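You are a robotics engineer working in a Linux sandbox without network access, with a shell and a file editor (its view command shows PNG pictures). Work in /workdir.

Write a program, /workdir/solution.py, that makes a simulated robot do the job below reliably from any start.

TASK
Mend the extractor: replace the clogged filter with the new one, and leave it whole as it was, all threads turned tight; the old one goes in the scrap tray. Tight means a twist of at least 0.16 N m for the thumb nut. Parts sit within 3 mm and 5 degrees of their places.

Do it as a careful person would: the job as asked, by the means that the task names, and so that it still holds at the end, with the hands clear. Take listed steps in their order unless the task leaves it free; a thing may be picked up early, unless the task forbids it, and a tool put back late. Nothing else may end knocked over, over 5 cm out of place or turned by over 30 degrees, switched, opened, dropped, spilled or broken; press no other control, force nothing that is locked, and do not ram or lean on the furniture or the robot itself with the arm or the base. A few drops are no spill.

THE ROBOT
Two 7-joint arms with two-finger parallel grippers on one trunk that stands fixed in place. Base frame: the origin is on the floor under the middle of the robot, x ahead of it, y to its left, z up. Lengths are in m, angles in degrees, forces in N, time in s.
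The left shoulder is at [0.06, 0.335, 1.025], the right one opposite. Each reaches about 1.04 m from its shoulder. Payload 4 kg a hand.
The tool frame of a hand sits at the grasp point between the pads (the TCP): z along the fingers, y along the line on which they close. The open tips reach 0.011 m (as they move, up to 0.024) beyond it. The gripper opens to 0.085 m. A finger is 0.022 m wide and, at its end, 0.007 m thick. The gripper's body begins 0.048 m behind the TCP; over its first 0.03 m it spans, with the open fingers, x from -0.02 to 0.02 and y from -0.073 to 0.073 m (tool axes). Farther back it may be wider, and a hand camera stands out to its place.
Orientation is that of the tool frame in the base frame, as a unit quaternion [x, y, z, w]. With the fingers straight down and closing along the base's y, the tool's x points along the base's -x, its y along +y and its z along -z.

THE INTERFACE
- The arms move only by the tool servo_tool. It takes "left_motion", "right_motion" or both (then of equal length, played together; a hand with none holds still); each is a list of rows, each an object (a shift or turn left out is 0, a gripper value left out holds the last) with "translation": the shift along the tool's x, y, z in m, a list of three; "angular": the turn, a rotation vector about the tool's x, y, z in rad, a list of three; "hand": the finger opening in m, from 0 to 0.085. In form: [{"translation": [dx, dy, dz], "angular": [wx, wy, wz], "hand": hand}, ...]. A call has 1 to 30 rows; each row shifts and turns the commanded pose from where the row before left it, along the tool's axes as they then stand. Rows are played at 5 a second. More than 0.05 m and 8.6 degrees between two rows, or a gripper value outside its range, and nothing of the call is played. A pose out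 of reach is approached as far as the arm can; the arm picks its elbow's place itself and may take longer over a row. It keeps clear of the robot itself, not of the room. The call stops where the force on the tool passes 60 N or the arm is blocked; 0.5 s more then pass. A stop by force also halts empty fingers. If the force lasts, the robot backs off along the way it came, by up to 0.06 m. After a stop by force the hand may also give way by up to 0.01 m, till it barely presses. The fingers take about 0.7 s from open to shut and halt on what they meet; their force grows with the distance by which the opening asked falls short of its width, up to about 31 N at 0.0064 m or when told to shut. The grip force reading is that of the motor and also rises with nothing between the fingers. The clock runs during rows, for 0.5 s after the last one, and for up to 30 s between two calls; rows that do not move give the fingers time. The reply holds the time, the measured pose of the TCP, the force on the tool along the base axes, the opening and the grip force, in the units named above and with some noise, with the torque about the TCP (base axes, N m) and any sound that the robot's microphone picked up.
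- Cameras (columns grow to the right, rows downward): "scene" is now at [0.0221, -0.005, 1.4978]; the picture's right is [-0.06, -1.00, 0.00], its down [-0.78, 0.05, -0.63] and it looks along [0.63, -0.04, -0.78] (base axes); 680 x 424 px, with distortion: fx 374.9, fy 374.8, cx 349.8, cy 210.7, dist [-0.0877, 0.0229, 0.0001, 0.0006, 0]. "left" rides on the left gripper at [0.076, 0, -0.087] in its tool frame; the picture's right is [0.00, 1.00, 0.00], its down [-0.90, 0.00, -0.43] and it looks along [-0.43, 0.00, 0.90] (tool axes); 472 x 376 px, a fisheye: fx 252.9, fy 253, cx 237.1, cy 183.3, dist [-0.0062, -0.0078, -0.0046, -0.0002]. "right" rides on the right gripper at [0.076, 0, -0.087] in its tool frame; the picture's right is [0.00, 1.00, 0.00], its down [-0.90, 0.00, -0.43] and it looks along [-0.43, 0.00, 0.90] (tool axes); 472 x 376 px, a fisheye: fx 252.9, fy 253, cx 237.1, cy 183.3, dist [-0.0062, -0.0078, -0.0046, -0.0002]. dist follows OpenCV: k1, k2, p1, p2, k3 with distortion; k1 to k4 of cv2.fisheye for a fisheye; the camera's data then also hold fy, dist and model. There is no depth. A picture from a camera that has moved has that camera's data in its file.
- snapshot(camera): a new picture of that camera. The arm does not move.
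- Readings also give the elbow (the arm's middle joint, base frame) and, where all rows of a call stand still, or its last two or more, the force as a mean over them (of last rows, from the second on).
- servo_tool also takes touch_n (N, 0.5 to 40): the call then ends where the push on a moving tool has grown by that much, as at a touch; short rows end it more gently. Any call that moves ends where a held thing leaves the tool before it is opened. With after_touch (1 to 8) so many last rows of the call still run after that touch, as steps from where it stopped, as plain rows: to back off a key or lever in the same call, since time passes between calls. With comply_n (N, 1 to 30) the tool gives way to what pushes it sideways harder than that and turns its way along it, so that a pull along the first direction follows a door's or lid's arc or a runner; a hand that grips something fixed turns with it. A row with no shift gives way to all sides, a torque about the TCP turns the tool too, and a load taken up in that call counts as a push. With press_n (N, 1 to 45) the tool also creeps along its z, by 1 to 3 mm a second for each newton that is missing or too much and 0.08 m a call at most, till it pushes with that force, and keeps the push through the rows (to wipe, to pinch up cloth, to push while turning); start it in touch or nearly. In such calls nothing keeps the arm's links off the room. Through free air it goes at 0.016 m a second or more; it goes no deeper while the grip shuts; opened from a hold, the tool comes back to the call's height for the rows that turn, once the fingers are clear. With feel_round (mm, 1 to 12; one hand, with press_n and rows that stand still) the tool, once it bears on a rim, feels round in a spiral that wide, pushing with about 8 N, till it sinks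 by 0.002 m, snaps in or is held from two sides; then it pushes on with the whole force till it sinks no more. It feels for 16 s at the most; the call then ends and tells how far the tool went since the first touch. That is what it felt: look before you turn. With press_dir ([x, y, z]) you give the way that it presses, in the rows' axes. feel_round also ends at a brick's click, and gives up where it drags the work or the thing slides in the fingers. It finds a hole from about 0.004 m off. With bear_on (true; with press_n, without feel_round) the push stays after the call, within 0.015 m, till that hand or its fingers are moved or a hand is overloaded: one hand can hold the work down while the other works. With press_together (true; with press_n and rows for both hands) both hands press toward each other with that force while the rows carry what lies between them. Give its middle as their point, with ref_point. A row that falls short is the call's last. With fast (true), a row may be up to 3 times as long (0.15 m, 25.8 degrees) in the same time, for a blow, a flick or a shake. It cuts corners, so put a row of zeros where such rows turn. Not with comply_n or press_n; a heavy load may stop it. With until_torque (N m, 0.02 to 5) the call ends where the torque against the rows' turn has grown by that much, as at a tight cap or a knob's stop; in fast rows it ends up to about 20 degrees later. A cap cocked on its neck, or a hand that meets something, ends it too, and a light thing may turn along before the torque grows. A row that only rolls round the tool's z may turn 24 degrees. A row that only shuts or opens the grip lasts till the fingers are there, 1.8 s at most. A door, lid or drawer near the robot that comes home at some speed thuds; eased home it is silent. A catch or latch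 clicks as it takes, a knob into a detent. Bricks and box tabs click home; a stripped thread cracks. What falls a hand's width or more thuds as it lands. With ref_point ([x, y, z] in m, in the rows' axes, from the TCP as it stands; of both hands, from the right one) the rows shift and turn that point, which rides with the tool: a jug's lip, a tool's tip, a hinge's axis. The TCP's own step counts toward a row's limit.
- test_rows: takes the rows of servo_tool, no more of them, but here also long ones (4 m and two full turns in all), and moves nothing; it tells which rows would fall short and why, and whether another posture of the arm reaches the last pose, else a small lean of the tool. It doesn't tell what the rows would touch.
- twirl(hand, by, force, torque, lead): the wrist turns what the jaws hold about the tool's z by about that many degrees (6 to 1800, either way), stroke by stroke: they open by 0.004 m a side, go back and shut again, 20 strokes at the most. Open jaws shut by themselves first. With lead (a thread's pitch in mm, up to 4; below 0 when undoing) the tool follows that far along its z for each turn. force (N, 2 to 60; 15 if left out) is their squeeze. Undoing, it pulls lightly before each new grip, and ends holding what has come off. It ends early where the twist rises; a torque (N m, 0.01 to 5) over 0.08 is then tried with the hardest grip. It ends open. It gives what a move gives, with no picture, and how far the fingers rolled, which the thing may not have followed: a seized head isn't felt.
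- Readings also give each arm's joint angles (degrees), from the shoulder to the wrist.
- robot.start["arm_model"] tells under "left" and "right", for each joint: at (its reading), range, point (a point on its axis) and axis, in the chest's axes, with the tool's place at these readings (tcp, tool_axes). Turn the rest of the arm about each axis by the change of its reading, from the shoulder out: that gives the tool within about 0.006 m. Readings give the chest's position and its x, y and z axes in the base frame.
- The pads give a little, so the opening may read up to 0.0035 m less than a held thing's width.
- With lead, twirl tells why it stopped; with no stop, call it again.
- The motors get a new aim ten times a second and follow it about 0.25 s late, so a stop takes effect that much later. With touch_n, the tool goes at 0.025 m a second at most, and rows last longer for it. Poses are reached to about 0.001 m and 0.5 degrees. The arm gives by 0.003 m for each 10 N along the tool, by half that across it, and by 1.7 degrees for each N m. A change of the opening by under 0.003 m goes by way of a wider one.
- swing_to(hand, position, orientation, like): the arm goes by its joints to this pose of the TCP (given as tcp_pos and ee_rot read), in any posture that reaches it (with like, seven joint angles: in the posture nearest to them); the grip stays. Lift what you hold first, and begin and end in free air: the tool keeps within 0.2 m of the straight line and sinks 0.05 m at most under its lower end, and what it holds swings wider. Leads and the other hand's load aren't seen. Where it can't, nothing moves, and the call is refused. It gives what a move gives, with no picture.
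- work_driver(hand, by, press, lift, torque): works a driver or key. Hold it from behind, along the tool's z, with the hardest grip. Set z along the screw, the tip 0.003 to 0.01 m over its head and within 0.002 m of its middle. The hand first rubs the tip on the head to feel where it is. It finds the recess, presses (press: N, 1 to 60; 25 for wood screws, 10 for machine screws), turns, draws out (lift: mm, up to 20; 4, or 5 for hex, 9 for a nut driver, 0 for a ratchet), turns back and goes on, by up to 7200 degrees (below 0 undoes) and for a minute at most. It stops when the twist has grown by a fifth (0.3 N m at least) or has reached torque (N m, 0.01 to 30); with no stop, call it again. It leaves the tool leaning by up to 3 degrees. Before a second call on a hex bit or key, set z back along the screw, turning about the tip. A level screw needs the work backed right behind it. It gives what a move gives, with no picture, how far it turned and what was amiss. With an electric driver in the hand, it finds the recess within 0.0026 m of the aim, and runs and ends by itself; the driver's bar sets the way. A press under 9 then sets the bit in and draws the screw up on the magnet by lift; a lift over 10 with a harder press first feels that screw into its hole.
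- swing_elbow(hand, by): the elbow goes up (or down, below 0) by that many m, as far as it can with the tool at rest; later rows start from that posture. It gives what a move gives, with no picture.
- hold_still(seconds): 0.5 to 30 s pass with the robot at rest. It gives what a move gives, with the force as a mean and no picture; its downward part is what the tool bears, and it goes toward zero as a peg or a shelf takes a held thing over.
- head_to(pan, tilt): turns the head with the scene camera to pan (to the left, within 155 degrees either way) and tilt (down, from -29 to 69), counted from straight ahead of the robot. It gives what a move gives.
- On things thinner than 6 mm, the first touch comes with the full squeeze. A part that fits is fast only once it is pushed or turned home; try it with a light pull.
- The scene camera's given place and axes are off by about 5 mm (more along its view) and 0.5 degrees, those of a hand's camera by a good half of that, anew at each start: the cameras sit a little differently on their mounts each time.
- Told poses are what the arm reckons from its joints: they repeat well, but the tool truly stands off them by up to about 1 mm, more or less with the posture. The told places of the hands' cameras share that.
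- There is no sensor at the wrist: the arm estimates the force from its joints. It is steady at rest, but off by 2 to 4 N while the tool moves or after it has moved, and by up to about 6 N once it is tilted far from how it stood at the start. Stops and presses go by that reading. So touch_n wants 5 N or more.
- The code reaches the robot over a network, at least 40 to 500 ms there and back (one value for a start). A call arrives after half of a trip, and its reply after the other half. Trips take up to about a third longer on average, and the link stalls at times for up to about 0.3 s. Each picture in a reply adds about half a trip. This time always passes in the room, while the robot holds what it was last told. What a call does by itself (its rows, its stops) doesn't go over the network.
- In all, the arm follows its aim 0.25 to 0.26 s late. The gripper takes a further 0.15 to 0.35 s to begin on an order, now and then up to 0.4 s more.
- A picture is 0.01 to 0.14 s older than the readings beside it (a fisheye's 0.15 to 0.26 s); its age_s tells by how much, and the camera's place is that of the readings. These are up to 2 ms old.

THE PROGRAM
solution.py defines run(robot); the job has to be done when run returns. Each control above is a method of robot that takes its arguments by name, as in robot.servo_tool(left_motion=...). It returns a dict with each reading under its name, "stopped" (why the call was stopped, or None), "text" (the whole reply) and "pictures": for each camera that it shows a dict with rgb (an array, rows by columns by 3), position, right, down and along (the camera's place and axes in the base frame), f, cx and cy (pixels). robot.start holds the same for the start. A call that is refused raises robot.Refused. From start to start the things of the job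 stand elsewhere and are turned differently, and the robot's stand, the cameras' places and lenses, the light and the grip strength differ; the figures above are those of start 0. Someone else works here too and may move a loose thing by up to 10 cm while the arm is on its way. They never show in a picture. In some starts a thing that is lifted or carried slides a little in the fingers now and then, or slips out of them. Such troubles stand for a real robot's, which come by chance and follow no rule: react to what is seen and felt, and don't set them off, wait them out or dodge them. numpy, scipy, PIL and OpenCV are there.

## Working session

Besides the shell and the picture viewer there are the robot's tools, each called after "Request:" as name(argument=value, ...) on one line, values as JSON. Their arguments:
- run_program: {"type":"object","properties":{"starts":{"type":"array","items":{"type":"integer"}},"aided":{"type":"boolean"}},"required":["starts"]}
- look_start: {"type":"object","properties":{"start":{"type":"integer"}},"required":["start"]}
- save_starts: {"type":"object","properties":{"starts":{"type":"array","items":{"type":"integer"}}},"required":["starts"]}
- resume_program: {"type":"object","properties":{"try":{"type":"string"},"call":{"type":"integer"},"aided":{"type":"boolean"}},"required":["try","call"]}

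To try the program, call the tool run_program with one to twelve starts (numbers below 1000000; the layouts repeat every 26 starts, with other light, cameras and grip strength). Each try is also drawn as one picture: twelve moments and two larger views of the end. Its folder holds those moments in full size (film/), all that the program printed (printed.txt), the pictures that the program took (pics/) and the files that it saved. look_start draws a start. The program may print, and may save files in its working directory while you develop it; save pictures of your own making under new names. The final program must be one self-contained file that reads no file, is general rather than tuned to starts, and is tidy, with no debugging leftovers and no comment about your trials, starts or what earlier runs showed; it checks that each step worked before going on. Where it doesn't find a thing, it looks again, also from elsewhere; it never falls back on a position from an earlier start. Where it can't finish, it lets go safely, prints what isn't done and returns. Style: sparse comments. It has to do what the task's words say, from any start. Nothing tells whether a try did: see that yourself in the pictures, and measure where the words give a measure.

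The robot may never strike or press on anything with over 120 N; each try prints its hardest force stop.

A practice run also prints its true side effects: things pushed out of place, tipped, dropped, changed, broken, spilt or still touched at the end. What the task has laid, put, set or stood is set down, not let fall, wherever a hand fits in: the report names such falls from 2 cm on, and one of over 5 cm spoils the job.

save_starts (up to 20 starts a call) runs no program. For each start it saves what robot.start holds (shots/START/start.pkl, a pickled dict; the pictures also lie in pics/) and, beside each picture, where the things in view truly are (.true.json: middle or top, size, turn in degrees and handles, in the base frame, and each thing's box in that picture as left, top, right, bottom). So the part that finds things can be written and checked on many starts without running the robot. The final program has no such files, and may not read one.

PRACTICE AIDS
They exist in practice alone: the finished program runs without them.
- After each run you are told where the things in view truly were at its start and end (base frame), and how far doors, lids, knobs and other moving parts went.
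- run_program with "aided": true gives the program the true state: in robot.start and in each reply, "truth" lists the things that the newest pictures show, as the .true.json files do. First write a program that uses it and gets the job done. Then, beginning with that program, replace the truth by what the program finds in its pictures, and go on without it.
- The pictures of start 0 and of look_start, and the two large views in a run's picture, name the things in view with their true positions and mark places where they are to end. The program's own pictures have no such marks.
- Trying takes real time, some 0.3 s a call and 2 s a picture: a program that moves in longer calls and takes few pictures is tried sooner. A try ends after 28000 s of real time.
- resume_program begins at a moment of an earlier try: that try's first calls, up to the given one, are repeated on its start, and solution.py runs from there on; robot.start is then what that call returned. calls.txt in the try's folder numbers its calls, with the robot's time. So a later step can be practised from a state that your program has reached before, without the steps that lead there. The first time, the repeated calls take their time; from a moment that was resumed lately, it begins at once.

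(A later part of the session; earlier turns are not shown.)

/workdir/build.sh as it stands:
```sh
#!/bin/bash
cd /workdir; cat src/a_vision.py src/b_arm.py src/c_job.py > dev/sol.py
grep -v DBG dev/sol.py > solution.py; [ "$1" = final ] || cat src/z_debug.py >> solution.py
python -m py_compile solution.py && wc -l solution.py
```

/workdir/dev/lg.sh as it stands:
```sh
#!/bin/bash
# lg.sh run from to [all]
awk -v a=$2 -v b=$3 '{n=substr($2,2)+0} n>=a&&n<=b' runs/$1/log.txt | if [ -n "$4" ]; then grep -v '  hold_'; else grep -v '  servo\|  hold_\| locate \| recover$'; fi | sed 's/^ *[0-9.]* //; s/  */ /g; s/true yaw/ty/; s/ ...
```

Request:
run_program(starts=[104,101], aided=true)

```text
start 104: the program ran to its end; ended at 995 s after 452 calls; force stops 0; side effects: none; picture: runs/029_start104/film.png
truly, at the start (base frame, m): new filter middle [0.57, -0.232, 0.752], turned 46.0 degrees; filter guard middle [0.648, 0.045, 0.83], turned -90.0 degrees; thumb nut middle [0.648, 0.118, 0.831], turned -90.0 degrees; thumb nut middle [0.648, -0.028, 0.831], turned -90.0 degrees; clogged filter middle [0.648, 0.045, 0.804], turned -90.0 degrees; scrap top [0.608, 0.272, 0.744], turned -86.0 degrees; scrap tray middle [0.608, 0.272, 0.755], turned -86.0 degrees; pink mailer left inner wall middle [0.598, -0.39, 0.741], turned to -0.0 degrees (shut 90.0, open 0.0); pink mailer left wall top middle [0.598, -0.42, 0.741], turned to -0.0 degrees (shut 90.0, open 0.0); pink mailer left front ear middle [0.52, -0.46, 0.741], turned to -0.0 degrees (shut 90.0, open 0.0); fume extractor middle [0.648, 0.045, 0.787], turned -90.0 degrees; pink mailer left outer wall middle [0.598, -0.451, 0.741], turned to -0.0 degrees (shut 90.0, open 0.0); green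 lead middle [0.523, 0.522, 0.742]; red lead middle [0.623, 0.522, 0.742]; pink mailer left back ear middle [0.676, -0.46, 0.741], turned to 0.0 degrees (shut 90.0, open 0.0)
truly, at the end (base frame, m): new filter middle [0.646, 0.045, 0.804], turned 90.0 degrees; filter guard middle [0.646, 0.045, 0.83], turned -90.0 degrees; thumb nut middle [0.647, 0.118, 0.831], turned -39.0 degrees; thumb nut middle [0.646, -0.028, 0.831], turned -72.0 degrees; clogged filter middle [0.596, 0.271, 0.756], turned -86.0 degrees; scrap top [0.608, 0.272, 0.744], turned -86.0 degrees; pink mailer left front ear middle [0.52, -0.46, 0.741], turned to -0.0 degrees (shut 90.0, open 0.0); green lead middle [0.523, 0.522, 0.742]; pink mailer left inner wall middle [0.598, -0.39, 0.741], turned to -0.0 degrees (shut 90.0, open 0.0); pink mailer left wall top middle [0.598, -0.42, 0.741], turned to -0.0 degrees (shut 90.0, open 0.0); pink mailer left outer wall middle [0.598, -0.451, 0.741], turned to -0.0 degrees (shut 90.0, open 0.0); pink mailer front wall middle [0.519, -0.565, 0.741], turned to 0.0 degrees (shut 90.0, open 0.0); scrap tray middle [0.608, 0.272, 0.755], turned -86.0 degrees; red lead middle [0.623, 0.522, 0.742]; pink mailer middle [0.598, -0.565, 0.741], turned -90.0 degrees; green plug middle [0.501, 0.644, 0.746], turned -86.0 degrees
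truly, parts that move: pink mailer left inner wall turns from 90 (shut) to 0 (open) degrees: -0 at the start, -0 to -0 on the way, -0 at the end; pink mailer left wall top turns from 90 (shut) to 0 (open) degrees: -0 at the start, -0 to -0 on the way, -0 at the end; pink mailer left front ear turns from 90 (shut) to 0 (open) degrees: -0 at the start, -0 to -0 on the way, -0 at the end; pink mailer left outer wall turns from 90 (shut) to 0 (open) degrees: -0 at the start, -0 to -0 on the way, -0 at the end; pink mailer left back ear turns from 90 (shut) to 0 (open) degrees: 0 at the start, 0 to 0 on the way, 0 at the end; pink mailer front wall turns from 90 (shut) to 0 (open) degrees: 0 at the start, 0 to 0 on the way, 0 at the end; pink mailer right front ear turns from 90 (shut) to 0 (open) degrees: -0 at the start, -0 to -0 on the way, -0 at the end; pink mailer left lid wing turns from 90 (shut) to 0 (open) degrees: 0 at the start, 0 to 0 on the way, 0 at the end
Done: find the parts.
Done: calibrate the left camera.
Done: calibrate the right camera.
Done: take off the left thumb nut.
Done: take off the right thumb nut.
Done: take off the guard.
Done: put the clogged filter in the scrap tray.
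Trying to fit the new filter: the new filter slipped out of the fingers
Trying to fit the new filter: the new filter slipped out of the fingers
Done: fit the new filter.
Done: fit the guard.
Done: fit and tighten the right thumb nut.
Done: fit and tighten the left thumb nut.
Done: see that the clogged filter is still in the scrap tray.
Done: clear the left hand.
Done: clear the right hand.

start 101: the program ran to its end; ended at 906 s after 407 calls; force stops 0; side effects: none; picture: runs/029_start101/film.png
truly, at the start (base frame, m): new filter middle [0.715, -0.133, 0.752], turned 107.0 degrees; filter guard middle [0.698, 0.095, 0.83], turned -90.0 degrees; thumb nut middle [0.698, 0.168, 0.831], turned -90.0 degrees; thumb nut middle [0.698, 0.022, 0.831], turned -90.0 degrees; clogged filter middle [0.698, 0.095, 0.804], turned -90.0 degrees; scrap top [0.641, 0.321, 0.744], turned -93.0 degrees; scrap tray middle [0.641, 0.321, 0.755], turned -93.0 degrees; fume extractor middle [0.698, 0.095, 0.787], turned -90.0 degrees
truly, at the end (base frame, m): new filter middle [0.698, 0.096, 0.804], turned 90.0 degrees; filter guard middle [0.697, 0.096, 0.83], turned -90.0 degrees; thumb nut middle [0.698, 0.168, 0.831], turned -48.0 degrees; thumb nut middle [0.698, 0.022, 0.831], turned 133.0 degrees; clogged filter middle [0.628, 0.321, 0.756], turned -93.0 degrees; scrap top [0.641, 0.321, 0.744], turned -93.0 degrees; pink mailer left front ear middle [0.57, -0.41, 0.741], turned to -0.0 degrees (shut 90.0, open 0.0); pink mailer front wall middle [0.569, -0.515, 0.741], turned to 0.0 degrees (shut 90.0, open 0.0); green lead middle [0.573, 0.572, 0.742]; scrap tray middle [0.641, 0.321, 0.755], turned -93.0 degrees; pink mailer left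 outer wall middle [0.648, -0.401, 0.741], turned to -0.0 degrees (shut 90.0, open 0.0); pink mailer left wall top middle [0.648, -0.37, 0.741], turned to -0.0 degrees (shut 90.0, open 0.0); pink mailer left inner wall middle [0.648, -0.34, 0.741], turned to -0.0 degrees (shut 90.0, open 0.0); pink mailer middle [0.648, -0.515, 0.741], turned -90.0 degrees; pink mailer right front ear middle [0.57, -0.621, 0.741], turned to -0.0 degrees (shut 90.0, open 0.0); red lead middle [0.673, 0.572, 0.742]
truly, parts that move: pink mailer left front ear turns from 90 (shut) to 0 (open) degrees: -0 at the start, -0 to -0 on the way, -0 at the end; pink mailer front wall turns from 90 (shut) to 0 (open) degrees: 0 at the start, 0 to 0 on the way, 0 at the end; pink mailer left outer wall turns from 90 (shut) to 0 (open) degrees: -0 at the start, -0 to -0 on the way, -0 at the end; pink mailer left wall top turns from 90 (shut) to 0 (open) degrees: -0 at the start, -0 to -0 on the way, -0 at the end; pink mailer left inner wall turns from 90 (shut) to 0 (open) degrees: -0 at the start, -0 to -0 on the way, -0 at the end; pink mailer right front ear turns from 90 (shut) to 0 (open) degrees: -0 at the start, -0 to -0 on the way, -0 at the end; pink mailer left back ear turns from 90 (shut) to 0 (open) degrees: 0 at the start, 0 to 0 on the way, 0 at the end; pink mailer left lid wing turns from 90 (shut) to 0 (open) degrees: 0 at the start, 0 to 0 on the way, 0 at the end
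Done: find the parts.
Done: calibrate the left camera.
Done: calibrate the right camera.
Done: take off the left thumb nut.
Done: take off the right thumb nut.
Done: take off the guard.
Done: put the clogged filter in the scrap tray.
Done: fit the new filter.
Done: fit the guard.
Done: fit and tighten the right thumb nut.
Done: fit and tighten the left thumb nut.
Done: see that the clogged filter is still in the scrap tray.
Done: clear the left hand.
Done: clear the right hand.
```

View /workdir/runs/029_start104/film.png

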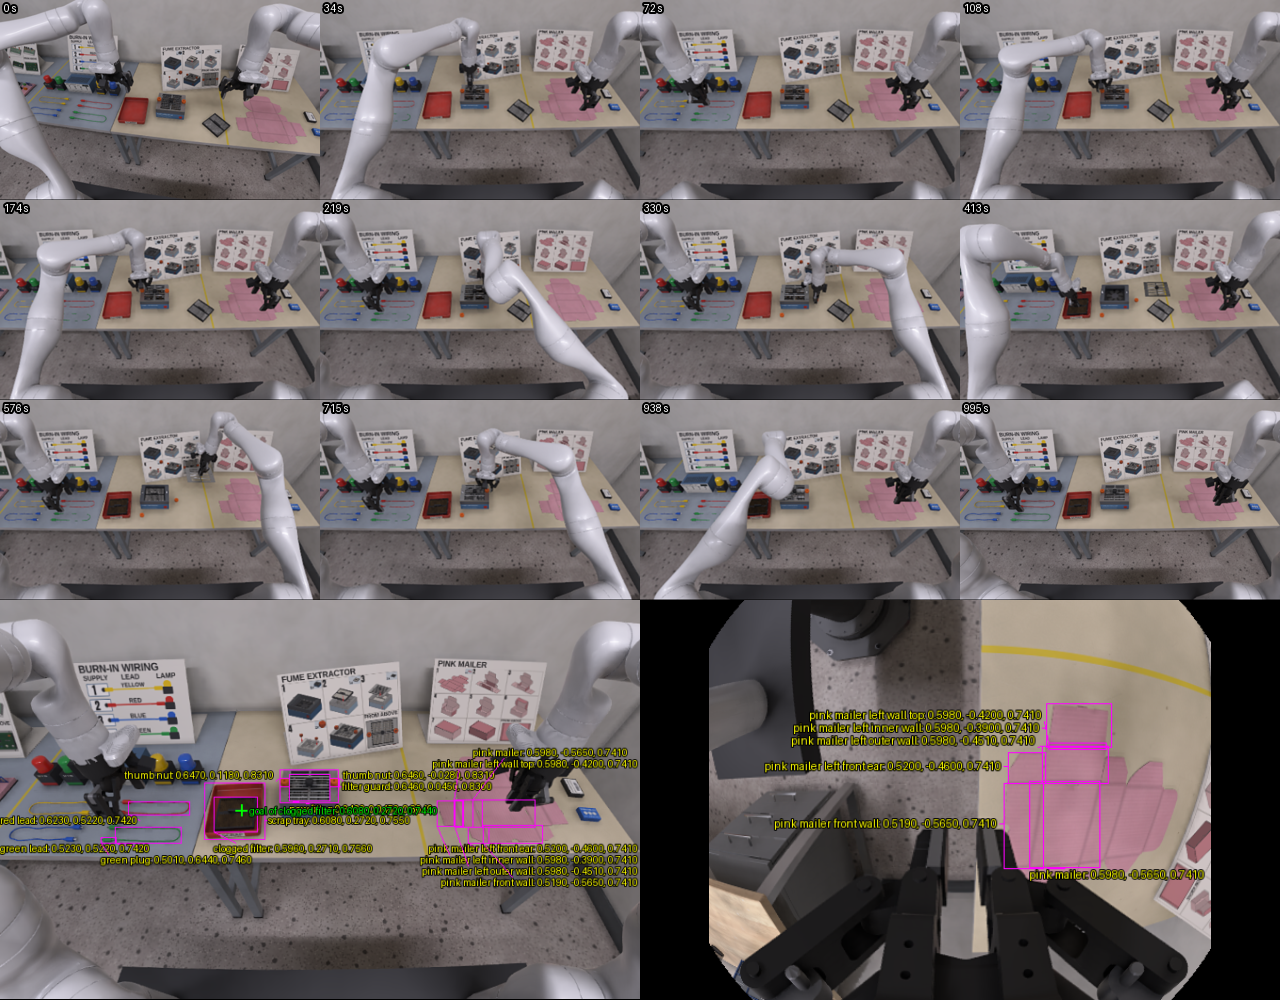

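```bash
cd /workdir; W=200 dev/lg.sh 029_start104 0 8 all; grep -n '!!' runs/029_start104/log.txt; W=150 dev/lg.sh 029_start104 175 290
```

```text
#0 survey
#1 servo l 2 [474.5, 266.2, 1035.7] q3,7 81.8 127.1 f [0.0, -0.1, -0.2] tz 0.01 gap 0.0853 0.0 
#2 swing l 0 {'by': 0.2} [474.7, 266.0, 1035.7] q3,7 145.3 164.5 f [1.0, 0.5, 0.0] tz 0.07 gap 0.0853 0.1 [('left hand out of reach, approached as far as the arm can', 'row 1')]
#3 swing l 0 {'position': [0.42, 0.4, 1.024], 'like': [-10, 25, -45, 83, 17, 82, np.float64(60.000000000000014)], 'orientation': [-0.7071067811865475, 0.7071067811865477, 4.3297802811774664e-17, 4.329
#4 servo r 13 [420.0, -400.0, 999.6] q3,7 -43.3 90.5 f [0.2, -0.2, 0.1] tz 0.06 gap 0.0853 0.0 
#6 sight new filter [570.7, -215.1, 752.8] y46.1 t0.1 ['0.93/1.00'] others ['0.76', '0.76'] 10 ERR [0.7, 16.9, 0.8] ty 46.0 tilt 0
#6 sight scrap tray [604.0, 288.5, 770.9] y4.8 t0.0 ['0.72/1.00'] others ['0.56', '0.56'] 10 ERR [-4.0, 16.5, 0.9] ty -86.0 tilt 0
#6 calibrate left
#7 servo l 24 [643.7, 60.4, 882.1] q3,7 3.6 -113.0 f [0.4, 0.7, 0.9] tz 0.12 gap 0.0853 0.1 
198: 446.2 #195 !! take_up Setback('the new filter slipped out of the fingers')
222: 486.9 #216 !! locate Setback('the new filter slipped out of the fingers')
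#175 release left
#180 sight scrap tray [608.2, 271.8, 768.8] y3.7 t0.0 ['0.97/0.96'] others ['0.71', '0.71'] 12 ERR [0.2, -0.2, -1.2] ty -86.0 tilt 0
#183 sight extractor None [] others ['0.44', '0.43'] 12 
#183 sight old [596.9, 270.6, 756.2] y93.5 t0.0 ['0.90/1.00'] others ['0.72', '0.71'] 22 ERR [0.9, -0.4, 0.2] ty -86.0 tilt 0
#187 sight extractor None [] others ['0.88', '0.46'] 12 
#187 sight new filter [568.6, -232.0, 751.6] y45.6 t0.0 ['0.89/1.00'] others ['0.73', '0.73'] 22 ERR [-1.4, 0.0, -0.4] ty 46.0 tilt 0
#187 pick right new filter [647.9, 44.3, 803.8] y89.5 t0.0
#191 sight new filter [569.5, -232.0, 752.0] y45.6 t0.0 ['0.90/0.73'] others ['0.78', '0.75'] 21 ERR [-0.5, 0.0, 0.0] ty 46.0 tilt 0
#194 take_up right new filter
#195 !! take_up Setback('the new filter slipped out of the fingers')
#200 sight new filter [567.9, -233.3, 751.7] y45.8 t0.0 ['0.88/1.00'] others ['0.73', '0.71'] 354 ERR [-1.1, -0.3, -0.3] ty 46.0 tilt 0
#200 pick right new filter [647.9, 44.3, 803.8] y89.5 t0.0
#204 sight new filter [568.7, -233.2, 752.4] y45.7 t0.0 ['0.88/0.73'] others ['0.74', '0.74'] 21 ERR [-0.3, -0.2, 0.4] ty 46.0 tilt 0
#210 take_up right new filter
#213 hold new filter change [0.1, 0.3, 0.1] [-0.0, 0.0, -0.2] 0.87 46 [568.9, -233.3, 782.4] y46.0 t0.1 ERR [-0.1, -0.3, 0.4] ty 46.0 tilt 0
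#213 fit_onto right extractor 
#220 sight new filter [548.8, -135.0, 751.5] y74.0 t0.0 ['0.82/1.00'] others ['0.78', '0.78'] 346 ERR [-0.2, -1.0, -0.5] ty 74.0 tilt 0
#223 sight new filter [548.7, -134.6, 751.4] y73.9 t0.0 ['0.84/1.00'] others ['0.77', '0.77'] 354 ERR [-0.3, -0.6, -0.6] ty 74.0 tilt 0
#223 pick right new filter [647.9, 44.3, 803.8] y89.5 t0.0
#227 sight new filter [549.3, -134.8, 752.1] y73.8 t0.1 ['0.84/0.74'] others ['0.71', '0.70'] 21 ERR [0.3, -0.8, 0.1] ty 74.0 tilt 0
#230 take_up right new filter
#233 hold new filter change [0.2, 0.3, -0.1] [0.0, 0.0, -0.2] 0.91 46 [550.2, -134.9, 782.1] y74.0 t0.2 ERR [0.2, 0.1, 0.1] ty 74.0 tilt 0
#233 fit_onto right extractor 
#237 sight extractor [647.0, 44.6, 817.1] y89.7 t0.0 ['0.94/0.58'] others ['0.70', '0.64'] 12 ERR [-0.0, -0.3, -0.9] ty -90.0 tilt 0
#237 pleats True [0.27 0.78 0.25] max 0.78 [543.3, 43.9, 872.8] y90.1 t0.2 ERR [0.3, -0.1, -0.2] ty 90.0 tilt 0
#240 pleats True [0.34 0.76 0.16] max 0.76 [646.9, 44.3, 852.0] y89.6 t0.2 ERR [-0.1, -0.7, -0.0] ty 90.0 tilt 0
#244 pleats True [0.32 0.82 0.26] max 0.82 [646.9, 45.1, 804.0] y89.5 t0.2 ERR [-0.1, 0.1, -0.0] ty 90.0 tilt 0
#244 release right
#249 sight extractor [646.9, 44.6, 817.9] y89.7 t0.0 ['0.89/0.88'] others ['0.71', '0.64'] 12 ERR [-0.1, -0.4, -0.1] ty -90.0 tilt 0
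#249 sight new filter [646.9, 44.6, 803.9] y89.7 t0.0 [] others [] 1 ERR [-0.1, -0.4, -0.1] ty 90.0 tilt 0
#252 sight guard [748.4, -233.6, 744.8] y90.1 t0.0 ['0.80/1.00'] others ['0.55', '0.54'] 22 ERR [-0.6, -0.6, 0.8] ty -90.0 tilt 0
#252 pick right guard [646.9, 44.6, 821.9] y89.7 t0.0
#256 sight guard [748.9, -233.3, 744.3] y90.2 t0.0 ['0.83/0.72'] others ['0.57', '0.56'] 22 ERR [-0.1, -0.3, 0.3] ty -90.0 tilt 0
#261 take_up right guard
#265 hold guard change [0.2, 0.2, 0.2] [0.0, -0.1, 0.0] 0.82 46 [749.6, -232.9, 872.2] y90.1 t0.1 ERR [-0.4, 0.1, 0.2] ty -90.0 tilt 0
#265 fit_onto right extractor 
#268 sight extractor [646.8, 44.4, 817.2] y89.8 t0.0 ['0.95/0.50'] others ['0.75', '0.73'] 12 ERR [-0.2, -0.6, -0.8] ty -90.0 tilt 0
#268 hold guard change [0.0, 0.1, -0.1] [-0.0, 0.0, -0.0] 0.82 46 [535.9, 44.0, 871.8] y90.1 t0.0 ERR [-0.1, 0.0, 0.8] ty -90.0 tilt 0
#271 hold guard change [-0.1, -0.1, 0.1] [0.0, 0.1, -0.0] 0.82 46 [647.0, 44.6, 847.1] y89.7 t0.2 ERR [0.0, -0.4, 0.1] ty -90.0 tilt 0
#273 release right
#278 sight guard [646.8, 44.6, 822.1] y89.8 t0.0 ['0.86/0.90'] others ['0.60', '0.60'] 22 ERR [-0.2, -0.4, 0.1] ty -90.0 tilt 0
#278 find_nut nut
#281 sight nut [644.0, -89.0, 757.8] y0.0 t0.0 ['0.90/1.00'] others ['0.82', '0.54'] 28 ERR [-1.0, -0.0, -0.2] ty -25.0 tilt 0
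#281 pick right nut
#285 sight nut [644.8, -88.6, 757.9] y-0.0 t0.0 ['0.82/1.00'] others ['0.60', '0.56'] 28 ERR [-0.2, 0.4, -0.1] ty -25.0 tilt 0
```

```bash
cd /workdir; rm -rf dev/src_029; cp -r src dev/src_029; ./build.sh final; grep -n 'DBG\|pickle\|open(\|truth' solution.py; awk 'length>120' solution.py; grep -n '^\s*#' solution.py; md5sum solution.py
```

```text
1668 solution.py
12:# The extractor's measures (m).
27:# ---------------------------------------------------------------- geometry
93:# ---------------------------------------------------------------- pictures
173:# ---------------------------------------------------------------- the parts' edges
174:# A part's frame has its origin in the middle of its top face, z up and x along the line of the
175:# studs. Edges run anticlockwise; an edge's key is the way the colour changes from its left to its
176:# right (zero: any way).
290:# ---------------------------------------------------------------- finding and fitting
489:# ---------------------------------------------------------------- an arm
490:# Poses of a hand are those of its fingertips.
655:# ---------------------------------------------------------------- the parts
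806:# ---------------------------------------------------------------- the job
815:# A filter with one edge on the floor of the recess and its underside on the rim.
840:    # -------- moving about
891:        # A leaning wrist keeps away from the back of the bench and from the other arm.
909:    # -------- seeing
927:            # The rim of the recess has a filter's outline too, and the cards at the back show the parts.
1094:            # By its edges alone, a pleat can pass for a filter's end.
1132:        # The dark filter's outline shows only against the bare bench.
1136:    # -------- getting ready
1214:    # -------- picking and placing
1419:    # -------- the nuts
1525:    # -------- the steps; each tells whether its aim is seen to be reached
1609:    # -------- the whole
2b4709ac98dde7824e932f7633f8f43d  solution.py
```

Request:
run_program(starts=[312,313,314,315,316,317,318,319,320,321,322,323])

```text
start 312: the program ran to its end; ended at 902 s after 414 calls; force stops 0; side effects: none; picture: runs/030_start312/film.png
truly, at the start (base frame, m): new filter middle [0.57, -0.232, 0.752], turned 46.0 degrees; filter guard middle [0.648, 0.045, 0.83], turned -90.0 degrees; thumb nut middle [0.648, 0.118, 0.831], turned -90.0 degrees; thumb nut middle [0.648, -0.028, 0.831], turned -90.0 degrees; clogged filter middle [0.648, 0.045, 0.804], turned -90.0 degrees; scrap top [0.607, 0.272, 0.744], turned -86.0 degrees; scrap tray middle [0.607, 0.272, 0.755], turned -86.0 degrees; fume extractor middle [0.648, 0.045, 0.787], turned -90.0 degrees; green lead middle [0.523, 0.522, 0.742]; pink mailer left inner wall middle [0.598, -0.39, 0.741], turned to -0.0 degrees (shut 90.0, open 0.0)
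truly, at the end (base frame, m): new filter middle [0.648, 0.045, 0.804], turned 90.0 degrees; filter guard middle [0.648, 0.046, 0.83], turned -90.0 degrees; thumb nut middle [0.648, 0.118, 0.831], turned -47.0 degrees; thumb nut middle [0.648, -0.028, 0.831], turned -52.0 degrees; clogged filter middle [0.595, 0.271, 0.756], turned -86.0 degrees; scrap top [0.607, 0.272, 0.744], turned -86.0 degrees; pink mailer left front ear middle [0.52, -0.459, 0.741], turned to -0.0 degrees (shut 90.0, open 0.0); green lead middle [0.523, 0.522, 0.742]; pink mailer left inner wall middle [0.598, -0.39, 0.741], turned to -0.0 degrees (shut 90.0, open 0.0); pink mailer left wall top middle [0.598, -0.42, 0.741], turned to -0.0 degrees (shut 90.0, open 0.0); pink mailer left outer wall middle [0.598, -0.451, 0.741], turned to -0.0 degrees (shut 90.0, open 0.0); pink mailer front wall middle [0.519, -0.565, 0.741], turned to 0.0 degrees (shut 90.0, open 0.0); scrap tray middle [0.607, 0.272, 0.755], turned -86.0 degrees; red lead middle [0.623, 0.522, 0.742]; pink mailer middle [0.598, -0.565, 0.741], turned -90.0 degrees; green plug middle [0.501, 0.644, 0.746], turned -86.0 degrees
truly, parts that move: pink mailer left inner wall turns from 90 (shut) to 0 (open) degrees: -0 at the start, -0 to -0 on the way, -0 at the end; pink mailer left front ear turns from 90 (shut) to 0 (open) degrees: -0 at the start, -0 to -0 on the way, -0 at the end; pink mailer left wall top turns from 90 (shut) to 0 (open) degrees: -0 at the start, -0 to -0 on the way, -0 at the end; pink mailer left outer wall turns from 90 (shut) to 0 (open) degrees: -0 at the start, -0 to -0 on the way, -0 at the end; pink mailer front wall turns from 90 (shut) to 0 (open) degrees: 0 at the start, 0 to 0 on the way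, 0 at the end; pink mailer left back ear turns from 90 (shut) to 0 (open) degrees: 0 at the start, 0 to 0 on the way, 0 at the end; pink mailer right front ear turns from 90 (shut) to 0 (open) degrees: -0 at the start, -0 to -0 on the way, -0 at the end; pink mailer left lid wing turns from 90 (shut) to 0 (open) degrees: 0 at the start, 0 to 0 on the way, 0 at the end
Done: find the parts.
Done: calibrate the left camera.
Done: calibrate the right camera.
Done: take off the left thumb nut.
Done: take off the right thumb nut.
Done: take off the guard.
Done: put the clogged filter in the scrap tray.
Done: fit the new filter.
Done: fit the guard.
Done: fit and tighten the right thumb nut.
Done: fit and tighten the left thumb nut.
Done: see that the clogged filter is still in the scrap tray.
Done: clear the left hand.
Done: clear the right hand.

start 313: the program ran to its end; ended at 921 s after 432 calls; force stops 0; side effects: none; picture: runs/030_start313/film.png
truly, at the start (base frame, m): new filter middle [0.613, -0.253, 0.752], turned 132.0 degrees; filter guard middle [0.648, 0.045, 0.83], turned -90.0 degrees; thumb nut middle [0.648, 0.118, 0.831], turned -90.0 degrees; thumb nut middle [0.648, -0.028, 0.831], turned -90.0 degrees; clogged filter middle [0.648, 0.045, 0.804], turned -90.0 degrees; scrap top [0.594, 0.245, 0.744], turned -77.0 degrees; scrap tray middle [0.594, 0.245, 0.755], turned -77.0 degrees; fume extractor middle [0.648, 0.045, 0.787], turned -90.0 degrees; green lead middle [0.523, 0.522, 0.742]; pink mailer left inner wall middle [0.598, -0.39, 0.741], turned to -0.0 degrees (shut 90.0, open 0.0); pink mailer left wall top middle [0.598, -0.42, 0.741], turned to -0.0 degrees (shut 90.0, open 0.0); red lead middle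 [0.623, 0.522, 0.742]; pink mailer left front ear middle [0.52, -0.46, 0.741], turned to -0.0 degrees (shut 90.0, open 0.0); pink mailer left outer wall middle [0.598, -0.451, 0.741], turned to -0.0 degrees (shut 90.0, open 0.0)
truly, at the end (base frame, m): new filter middle [0.648, 0.046, 0.804], turned 90.0 degrees; filter guard middle [0.648, 0.046, 0.83], turned -90.0 degrees; thumb nut middle [0.648, 0.118, 0.831], turned 103.0 degrees; thumb nut middle [0.648, -0.028, 0.831], turned -63.0 degrees; clogged filter middle [0.583, 0.243, 0.756], turned -76.0 degrees; scrap top [0.595, 0.245, 0.744], turned -77.0 degrees; pink mailer left front ear middle [0.52, -0.46, 0.741], turned to -0.0 degrees (shut 90.0, open 0.0); green lead middle [0.523, 0.522, 0.742]; pink mailer left inner wall middle [0.598, -0.39, 0.741], turned to -0.0 degrees (shut 90.0, open 0.0); pink mailer left wall top middle [0.598, -0.42, 0.741], turned to -0.0 degrees (shut 90.0, open 0.0); pink mailer left outer wall middle [0.598, -0.451, 0.741], turned to -0.0 degrees (shut 90.0, open 0.0); pink mailer front wall middle [0.519, -0.565, 0.741], turned to 0.0 degrees (shut 90.0, open 0.0); scrap tray middle [0.595, 0.245, 0.755], turned -77.0 degrees; red lead middle [0.623, 0.522, 0.742]; pink mailer middle [0.598, -0.565, 0.741], turned -90.0 degrees; green plug middle [0.501, 0.644, 0.746], turned -86.0 degrees
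truly, parts that move: pink mailer left inner wall turns from 90 (shut) to 0 (open) degrees: -0 at the start, -0 to -0 on the way, -0 at the end; pink mailer left wall top turns from 90 (shut) to 0 (open) degrees: -0 at the start, -0 to -0 on the way, -0 at the end; pink mailer left front ear turns from 90 (shut) to 0 (open) degrees: -0 at the start, -0 to -0 on the way, -0 at the end; pink mailer left outer wall turns from 90 (shut) to 0 (open) degrees: -0 at the start, -0 to -0 on the way, -0 at the end; pink mailer front wall turns from 90 (shut) to 0 (open) degrees: 0 at the start, 0 to 0 on the way, 0 at the end; pink mailer left back ear turns from 90 (shut) to 0 (open) degrees: 0 at the start, 0 to 0 on the way, 0 at the end; pink mailer left lid wing turns from 90 (shut) to 0 (open) degrees: 0 at the start, 0 to 0 on the way, 0 at the end; pink mailer back wall turns from 90 (shut) to 0 (open) degrees: -0 at the start, -0 to -0 on the way, -0 at the end
Done: find the parts.
Done: calibrate the left camera.
Done: calibrate the right camera.
Done: take off the left thumb nut.
Done: take off the right thumb nut.
Done: take off the guard.
Done: put the clogged filter in the scrap tray.
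Done: fit the new filter.
Done: fit the guard.
Done: fit and tighten the right thumb nut.
Done: fit and tighten the left thumb nut.
Done: see that the clogged filter is still in the scrap tray.
Done: clear the left hand.
Done: clear the right hand.

start 314: the program ran to its end; ended at 1036 s after 427 calls; force stops 0; side effects: none; picture: runs/030_start314/film.png
truly, at the start (base frame, m): new filter middle [0.706, -0.274, 0.752], turned 174.0 degrees; filter guard middle [0.698, -0.055, 0.83], turned -90.0 degrees; thumb nut middle [0.698, 0.018, 0.831], turned -90.0 degrees; thumb nut middle [0.698, -0.128, 0.831], turned -90.0 degrees; clogged filter middle [0.698, -0.055, 0.804], turned -90.0 degrees; scrap top [0.71, 0.158, 0.744], turned -96.0 degrees; scrap tray middle [0.71, 0.158, 0.755], turned -96.0 degrees; fume extractor middle [0.698, -0.055, 0.787], turned -90.0 degrees
truly, at the end (base frame, m): new filter middle [0.698, -0.054, 0.804], turned 90.0 degrees; filter guard middle [0.698, -0.054, 0.83], turned -90.0 degrees; thumb nut middle [0.698, 0.018, 0.831], turned -137.0 degrees; thumb nut middle [0.698, -0.128, 0.831], turned -48.0 degrees; clogged filter middle [0.698, 0.16, 0.756], turned -96.0 degrees; scrap top [0.71, 0.158, 0.744], turned -96.0 degrees; green lead middle [0.573, 0.422, 0.742]; green plug middle [0.551, 0.544, 0.746], turned -86.0 degrees; pink mailer left front ear middle [0.57, -0.56, 0.741], turned to -0.0 degrees (shut 90.0, open 0.0); green plug middle [0.595, 0.544, 0.746], turned -98.0 degrees; pink mailer left inner wall middle [0.648, -0.49, 0.741], turned to -0.0 degrees (shut 90.0, open 0.0); red lead middle [0.673, 0.422, 0.742]; pink mailer left wall top middle [0.648, -0.52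, 0.741], turned to -0.0 degrees (shut 90.0, open 0.0); red plug middle [0.651, 0.544, 0.746], turned -82.0 degrees; pink mailer left outer wall middle [0.648, -0.551, 0.741], turned to -0.0 degrees (shut 90.0, open 0.0); pink mailer front wall middle [0.569, -0.665, 0.741], turned to 0.0 degrees (shut 90.0, open 0.0)
truly, parts that move: pink mailer left front ear turns from 90 (shut) to 0 (open) degrees: -0 at the start, -0 to -0 on the way, -0 at the end; pink mailer left inner wall turns from 90 (shut) to 0 (open) degrees: -0 at the start, -0 to -0 on the way, -0 at the end; pink mailer left wall top turns from 90 (shut) to 0 (open) degrees: -0 at the start, -0 to -0 on the way, -0 at the end; pink mailer left outer wall turns from 90 (shut) to 0 (open) degrees: -0 at the start, -0 to -0 on the way, -0 at the end; pink mailer front wall turns from 90 (shut) to 0 (open) degrees: 0 at the start, 0 to 0 on the way, 0 at the end; pink mailer left back ear turns from 90 (shut) to 0 (open) degrees: 0 at the start, 0 to 0 on the way, 0 at the end; pink mailer left lid wing turns from 90 (shut) to 0 (open) degrees: 0 at the start, 0 to 0 on the way, 0 at the end
Done: find the parts.
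Done: calibrate the right camera.
Done: calibrate the left camera.
Done: take off the left thumb nut.
Done: take off the right thumb nut.
Done: take off the guard.
Done: put the clogged filter in the scrap tray.
Trying to fit the new filter: the new filter slipped out of the fingers
Done: fit the new filter.
Done: fit the guard.
Done: fit and tighten the right thumb nut.
Done: fit and tighten the left thumb nut.
Done: see that the clogged filter is still in the scrap tray.
Done: clear the left hand.
Done: clear the right hand.

start 315: the program ran to its end; ended at 1170 s after 514 calls; force stops 0; side effects: none; picture: runs/030_start315/film.png
truly, at the start (base frame, m): new filter middle [0.611, -0.206, 0.752], turned 24.0 degrees; filter guard middle [0.698, -0.005, 0.83], turned -90.0 degrees; thumb nut middle [0.698, 0.068, 0.831], turned -90.0 degrees; thumb nut middle [0.698, -0.078, 0.831], turned -90.0 degrees; clogged filter middle [0.698, -0.005, 0.804], turned -90.0 degrees; scrap top [0.651, 0.186, 0.744], turned -82.0 degrees; scrap tray middle [0.651, 0.186, 0.755], turned -82.0 degrees; fume extractor middle [0.698, -0.005, 0.787], turned -90.0 degrees
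truly, at the end (base frame, m): new filter middle [0.697, -0.006, 0.804], turned 90.0 degrees; filter guard middle [0.698, -0.006, 0.83], turned -90.0 degrees; thumb nut middle [0.697, 0.068, 0.831], turned -42.0 degrees; thumb nut middle [0.697, -0.078, 0.831], turned -106.0 degrees; clogged filter middle [0.64, 0.183, 0.756], turned -82.0 degrees; scrap top [0.651, 0.186, 0.744], turned -82.0 degrees; green lead middle [0.573, 0.472, 0.742]; pink mailer left front ear middle [0.57, -0.51, 0.741], turned to -0.0 degrees (shut 90.0, open 0.0); green plug middle [0.551, 0.594, 0.746], turned -86.0 degrees; pink mailer left inner wall middle [0.648, -0.44, 0.741], turned to -0.0 degrees (shut 90.0, open 0.0); pink mailer left wall top middle [0.648, -0.47, 0.741], turned to -0.0 degrees (shut 90.0, open 0.0); pink mailer left outer wall middle [0.648, -0.501, 0.741], turned to -0.0 degrees (shut 90.0, open 0.0); green plug middle [0.595, 0.594, 0.746], turned -98.0 degrees; red lead middle [0.673, 0.472, 0.742]; pink mailer front wall middle [0.569, -0.615, 0.741], turned to 0.0 degrees (shut 90.0, open 0.0); red plug middle [0.651, 0.594, 0.746], turned -82.0 degrees
truly, parts that move: pink mailer left front ear turns from 90 (shut) to 0 (open) degrees: -0 at the start, -0 to -0 on the way, -0 at the end; pink mailer left inner wall turns from 90 (shut) to 0 (open) degrees: -0 at the start, -0 to -0 on the way, -0 at the end; pink mailer left wall top turns from 90 (shut) to 0 (open) degrees: -0 at the start, -0 to -0 on the way, -0 at the end; pink mailer left outer wall turns from 90 (shut) to 0 (open) degrees: -0 at the start, -0 to -0 on the way, -0 at the end; pink mailer front wall turns from 90 (shut) to 0 (open) degrees: 0 at the start, 0 to 0 on the way,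 0 at the end; pink mailer left back ear turns from 90 (shut) to 0 (open) degrees: 0 at the start, 0 to 0 on the way, 0 at the end; pink mailer left lid wing turns from 90 (shut) to 0 (open) degrees: 0 at the start, 0 to 0 on the way, 0 at the end
Done: find the parts.
Done: calibrate the right camera.
Done: calibrate the left camera.
Done: take off the left thumb nut.
Done: take off the right thumb nut.
Done: take off the guard.
Done: put the clogged filter in the scrap tray.
Done: fit the new filter.
Trying to fit the guard: the guard slipped out of the fingers
Done: fit the guard.
Trying to fit and tighten the right thumb nut: the thumb nut is no longer there
Done: fit and tighten the right thumb nut.
Done: fit and tighten the left thumb nut.
Done: see that the clogged filter is still in the scrap tray.
Done: clear the left hand.
Done: clear the right hand.

start 316: the program ran to its end; ended at 995 s after 418 calls; force stops 0; side effects: none; picture: runs/030_start316/film.png
truly, at the start (base frame, m): new filter middle [0.71, -0.299, 0.752], turned -6.0 degrees; filter guard middle [0.698, -0.055, 0.83], turned -90.0 degrees; thumb nut middle [0.698, 0.018, 0.831], turned -90.0 degrees; thumb nut middle [0.698, -0.128, 0.831], turned -90.0 degrees; clogged filter middle [0.698, -0.055, 0.804], turned -90.0 degrees; scrap top [0.629, 0.15, 0.744], turned -87.0 degrees; scrap tray middle [0.629, 0.15, 0.755], turned -87.0 degrees; pink mailer left inner wall middle [0.648, -0.49, 0.741], turned to -0.0 degrees (shut 90.0, open 0.0); fume extractor middle [0.698, -0.055, 0.787], turned -90.0 degrees; pink mailer left wall top middle [0.648, -0.52, 0.741], turned to -0.0 degrees (shut 90.0, open 0.0); pink mailer left front ear middle [0.57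, -0.56, 0.741], turned to -0.0 degrees (shut 90.0, open 0.0); pink mailer left outer wall middle [0.648, -0.551, 0.741], turned to -0.0 degrees (shut 90.0, open 0.0); green lead middle [0.573, 0.422, 0.742]; pink mailer left back ear middle [0.726, -0.56, 0.741], turned to 0.0 degrees (shut 90.0, open 0.0); red lead middle [0.673, 0.422, 0.742]; pink mailer front wall middle [0.569, -0.665, 0.741], turned to 0.0 degrees (shut 90.0, open 0.0)
truly, at the end (base frame, m): new filter middle [0.697, -0.055, 0.804], turned -90.0 degrees; filter guard middle [0.697, -0.055, 0.83], turned -90.0 degrees; thumb nut middle [0.697, 0.018, 0.831], turned 151.0 degrees; thumb nut middle [0.697, -0.128, 0.831], turned -45.0 degrees; clogged filter middle [0.618, 0.15, 0.756], turned -88.0 degrees; scrap top [0.629, 0.15, 0.744], turned -87.0 degrees; green lead middle [0.573, 0.422, 0.742]; green plug middle [0.551, 0.544, 0.746], turned -86.0 degrees; pink mailer left front ear middle [0.57, -0.56, 0.741], turned to -0.0 degrees (shut 90.0, open 0.0); green plug middle [0.595, 0.544, 0.746], turned -98.0 degrees; pink mailer left inner wall middle [0.648, -0.49, 0.741], turned to -0.0 degrees (shut 90.0, open 0.0); red lead middle [0.673, 0.422, 0.742]; pink mailer left wall top middle [0.648, -0.52, 0.741], turned to -0.0 degrees (shut 90.0, open 0.0); red plug middle [0.651, 0.544, 0.746], turned -82.0 degrees; pink mailer left outer wall middle [0.648, -0.551, 0.741], turned to -0.0 degrees (shut 90.0, open 0.0); pink mailer front wall middle [0.569, -0.665, 0.741], turned to 0.0 degrees (shut 90.0, open 0.0)
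truly, parts that move: pink mailer left inner wall turns from 90 (shut) to 0 (open) degrees: -0 at the start, -0 to -0 on the way, -0 at the end; pink mailer left wall top turns from 90 (shut) to 0 (open) degrees: -0 at the start, -0 to -0 on the way, -0 at the end; pink mailer left front ear turns from 90 (shut) to 0 (open) degrees: -0 at the start, -0 to -0 on the way, -0 at the end; pink mailer left outer wall turns from 90 (shut) to 0 (open) degrees: -0 at the start, -0 to -0 on the way, -0 at the end; pink mailer left back ear turns from 90 (shut) to 0 (open) degrees: 0 at the start, 0 to 0 on the way, 0 at the end; pink mailer front wall turns from 90 (shut) to 0 (open) degrees: 0 at the start, 0 to 0 on the way, 0 at the end; pink mailer left lid wing turns from 90 (shut) to 0 (open) degrees: 0 at the start, 0 to 0 on the way, 0 at the end; pink mailer back wall turns from 90 (shut) to 0 (open) degrees: -0 at the start, -0 to -0 on the way, -0 at the end
Done: find the parts.
Done: calibrate the right camera.
Done: calibrate the left camera.
Done: take off the left thumb nut.
Done: take off the right thumb nut.
Done: take off the guard.
Done: put the clogged filter in the scrap tray.
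Done: fit the new filter.
Done: fit the guard.
Done: fit and tighten the right thumb nut.
Done: fit and tighten the left thumb nut.
Done: see that the clogged filter is still in the scrap tray.
Done: clear the left hand.
Done: clear the right hand.

start 317: the program ran to its end; ended at 967 s after 416 calls; force stops 0; side effects: none; picture: runs/030_start317/film.png
truly, at the start (base frame, m): new filter middle [0.768, -0.233, 0.752], turned -75.0 degrees; filter guard middle [0.648, -0.005, 0.83], turned -90.0 degrees; thumb nut middle [0.648, 0.068, 0.831], turned -90.0 degrees; thumb nut middle [0.648, -0.078, 0.831], turned -90.0 degrees; clogged filter middle [0.648, -0.005, 0.804], turned -90.0 degrees; scrap top [0.605, 0.219, 0.744], turned -93.0 degrees; scrap tray middle [0.605, 0.219, 0.755], turned -93.0 degrees; green lead middle [0.523, 0.472, 0.742]; red lead middle [0.623, 0.472, 0.742]; fume extractor middle [0.648, -0.005, 0.787], turned -90.0 degrees
truly, at the end (base frame, m): new filter middle [0.647, -0.005, 0.804], turned 90.0 degrees; filter guard middle [0.648, -0.004, 0.83], turned -90.0 degrees; thumb nut middle [0.647, 0.068, 0.831], turned -42.0 degrees; thumb nut middle [0.648, -0.078, 0.831], turned -38.0 degrees; clogged filter middle [0.594, 0.221, 0.756], turned -93.0 degrees; scrap top [0.605, 0.219, 0.744], turned -93.0 degrees; green lead middle [0.523, 0.472, 0.742]; pink mailer left front ear middle [0.52, -0.51, 0.741], turned to -0.0 degrees (shut 90.0, open 0.0); pink mailer left inner wall middle [0.598, -0.44, 0.741], turned to -0.0 degrees (shut 90.0, open 0.0); pink mailer left wall top middle [0.598, -0.47, 0.741], turned to -0.0 degrees (shut 90.0, open 0.0); pink mailer left outer wall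 middle [0.598, -0.501, 0.741], turned to -0.0 degrees (shut 90.0, open 0.0); green plug middle [0.501, 0.594, 0.746], turned -86.0 degrees; red lead middle [0.623, 0.472, 0.742]; green plug middle [0.545, 0.594, 0.746], turned -98.0 degrees; pink mailer front wall middle [0.519, -0.615, 0.741], turned to 0.0 degrees (shut 90.0, open 0.0); scrap tray middle [0.605, 0.219, 0.755], turned -93.0 degrees
truly, parts that move: pink mailer left front ear turns from 90 (shut) to 0 (open) degrees: -0 at the start, -0 to -0 on the way, -0 at the end; pink mailer left inner wall turns from 90 (shut) to 0 (open) degrees: -0 at the start, -0 to -0 on the way, -0 at the end; pink mailer left wall top turns from 90 (shut) to 0 (open) degrees: -0 at the start, -0 to -0 on the way, -0 at the end; pink mailer left outer wall turns from 90 (shut) to 0 (open) degrees: -0 at the start, -0 to -0 on the way, -0 at the end; pink mailer front wall turns from 90 (shut) to 0 (open) degrees: 0 at the start, 0 to 0 on the way, 0 at the end; pink mailer left back ear turns from 90 (shut) to 0 (open) degrees: 0 at the start, 0 to 0 on the way, 0 at the end; pink mailer left lid wing turns from 90 (shut) to 0 (open) degrees: 0 at the start, 0 to 0 on the way, 0 at the end
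Done: find the parts.
Done: calibrate the left camera.
Done: calibrate the right camera.
Done: take off the left thumb nut.
Done: take off the right thumb nut.
Done: take off the guard.
Done: put the clogged filter in the scrap tray.
Done: fit the new filter.
Done: fit the guard.
Done: fit and tighten the right thumb nut.
Done: fit and tighten the left thumb nut.
Done: see that the clogged filter is still in the scrap tray.
Done: clear the left hand.
Done: clear the right hand.

start 318: the program ran to its end; ended at 1108 s after 408 calls; force stops 0; side effects: none; picture: runs/030_start318/film.png
truly, at the start (base frame, m): new filter middle [0.631, -0.26, 0.752], turned -149.0 degrees; filter guard middle [0.698, -0.005, 0.83], turned -90.0 degrees; thumb nut middle [0.698, 0.068, 0.831], turned -90.0 degrees; thumb nut middle [0.698, -0.078, 0.831], turned -90.0 degrees; clogged filter middle [0.698, -0.005, 0.804], turned -90.0 degrees; scrap top [0.684, 0.213, 0.744], turned -85.0 degrees; scrap tray middle [0.684, 0.213, 0.755], turned -85.0 degrees; green lead middle [0.573, 0.472, 0.742]; red lead middle [0.673, 0.472, 0.742]; fume extractor middle [0.698, -0.005, 0.787], turned -90.0 degrees
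truly, at the end (base frame, m): new filter middle [0.697, -0.004, 0.804], turned -90.0 degrees; filter guard middle [0.697, -0.005, 0.83], turned -90.0 degrees; thumb nut middle [0.697, 0.068, 0.831], turned -40.0 degrees; thumb nut middle [0.697, -0.078, 0.831], turned -48.0 degrees; clogged filter middle [0.672, 0.212, 0.756], turned -85.0 degrees; scrap top [0.684, 0.213, 0.744], turned -85.0 degrees; green lead middle [0.573, 0.472, 0.742]; pink mailer left front ear middle [0.57, -0.509, 0.741], turned to -0.0 degrees (shut 90.0, open 0.0); green plug middle [0.551, 0.594, 0.746], turned -86.0 degrees; pink mailer left inner wall middle [0.648, -0.44, 0.741], turned to -0.0 degrees (shut 90.0, open 0.0); pink mailer left wall top middle [0.648, -0.47, 0.741], turned to -0.0 degrees (shut 90.0, open 0.0); pink mailer left outer wall middle [0.648, -0.501, 0.741], turned to -0.0 degrees (shut 90.0, open 0.0); green plug middle [0.595, 0.594, 0.746], turned -98.0 degrees; red lead middle [0.673, 0.472, 0.742]; pink mailer front wall middle [0.569, -0.615, 0.741], turned to 0.0 degrees (shut 90.0, open 0.0); red plug middle [0.651, 0.594, 0.746], turned -82.0 degrees
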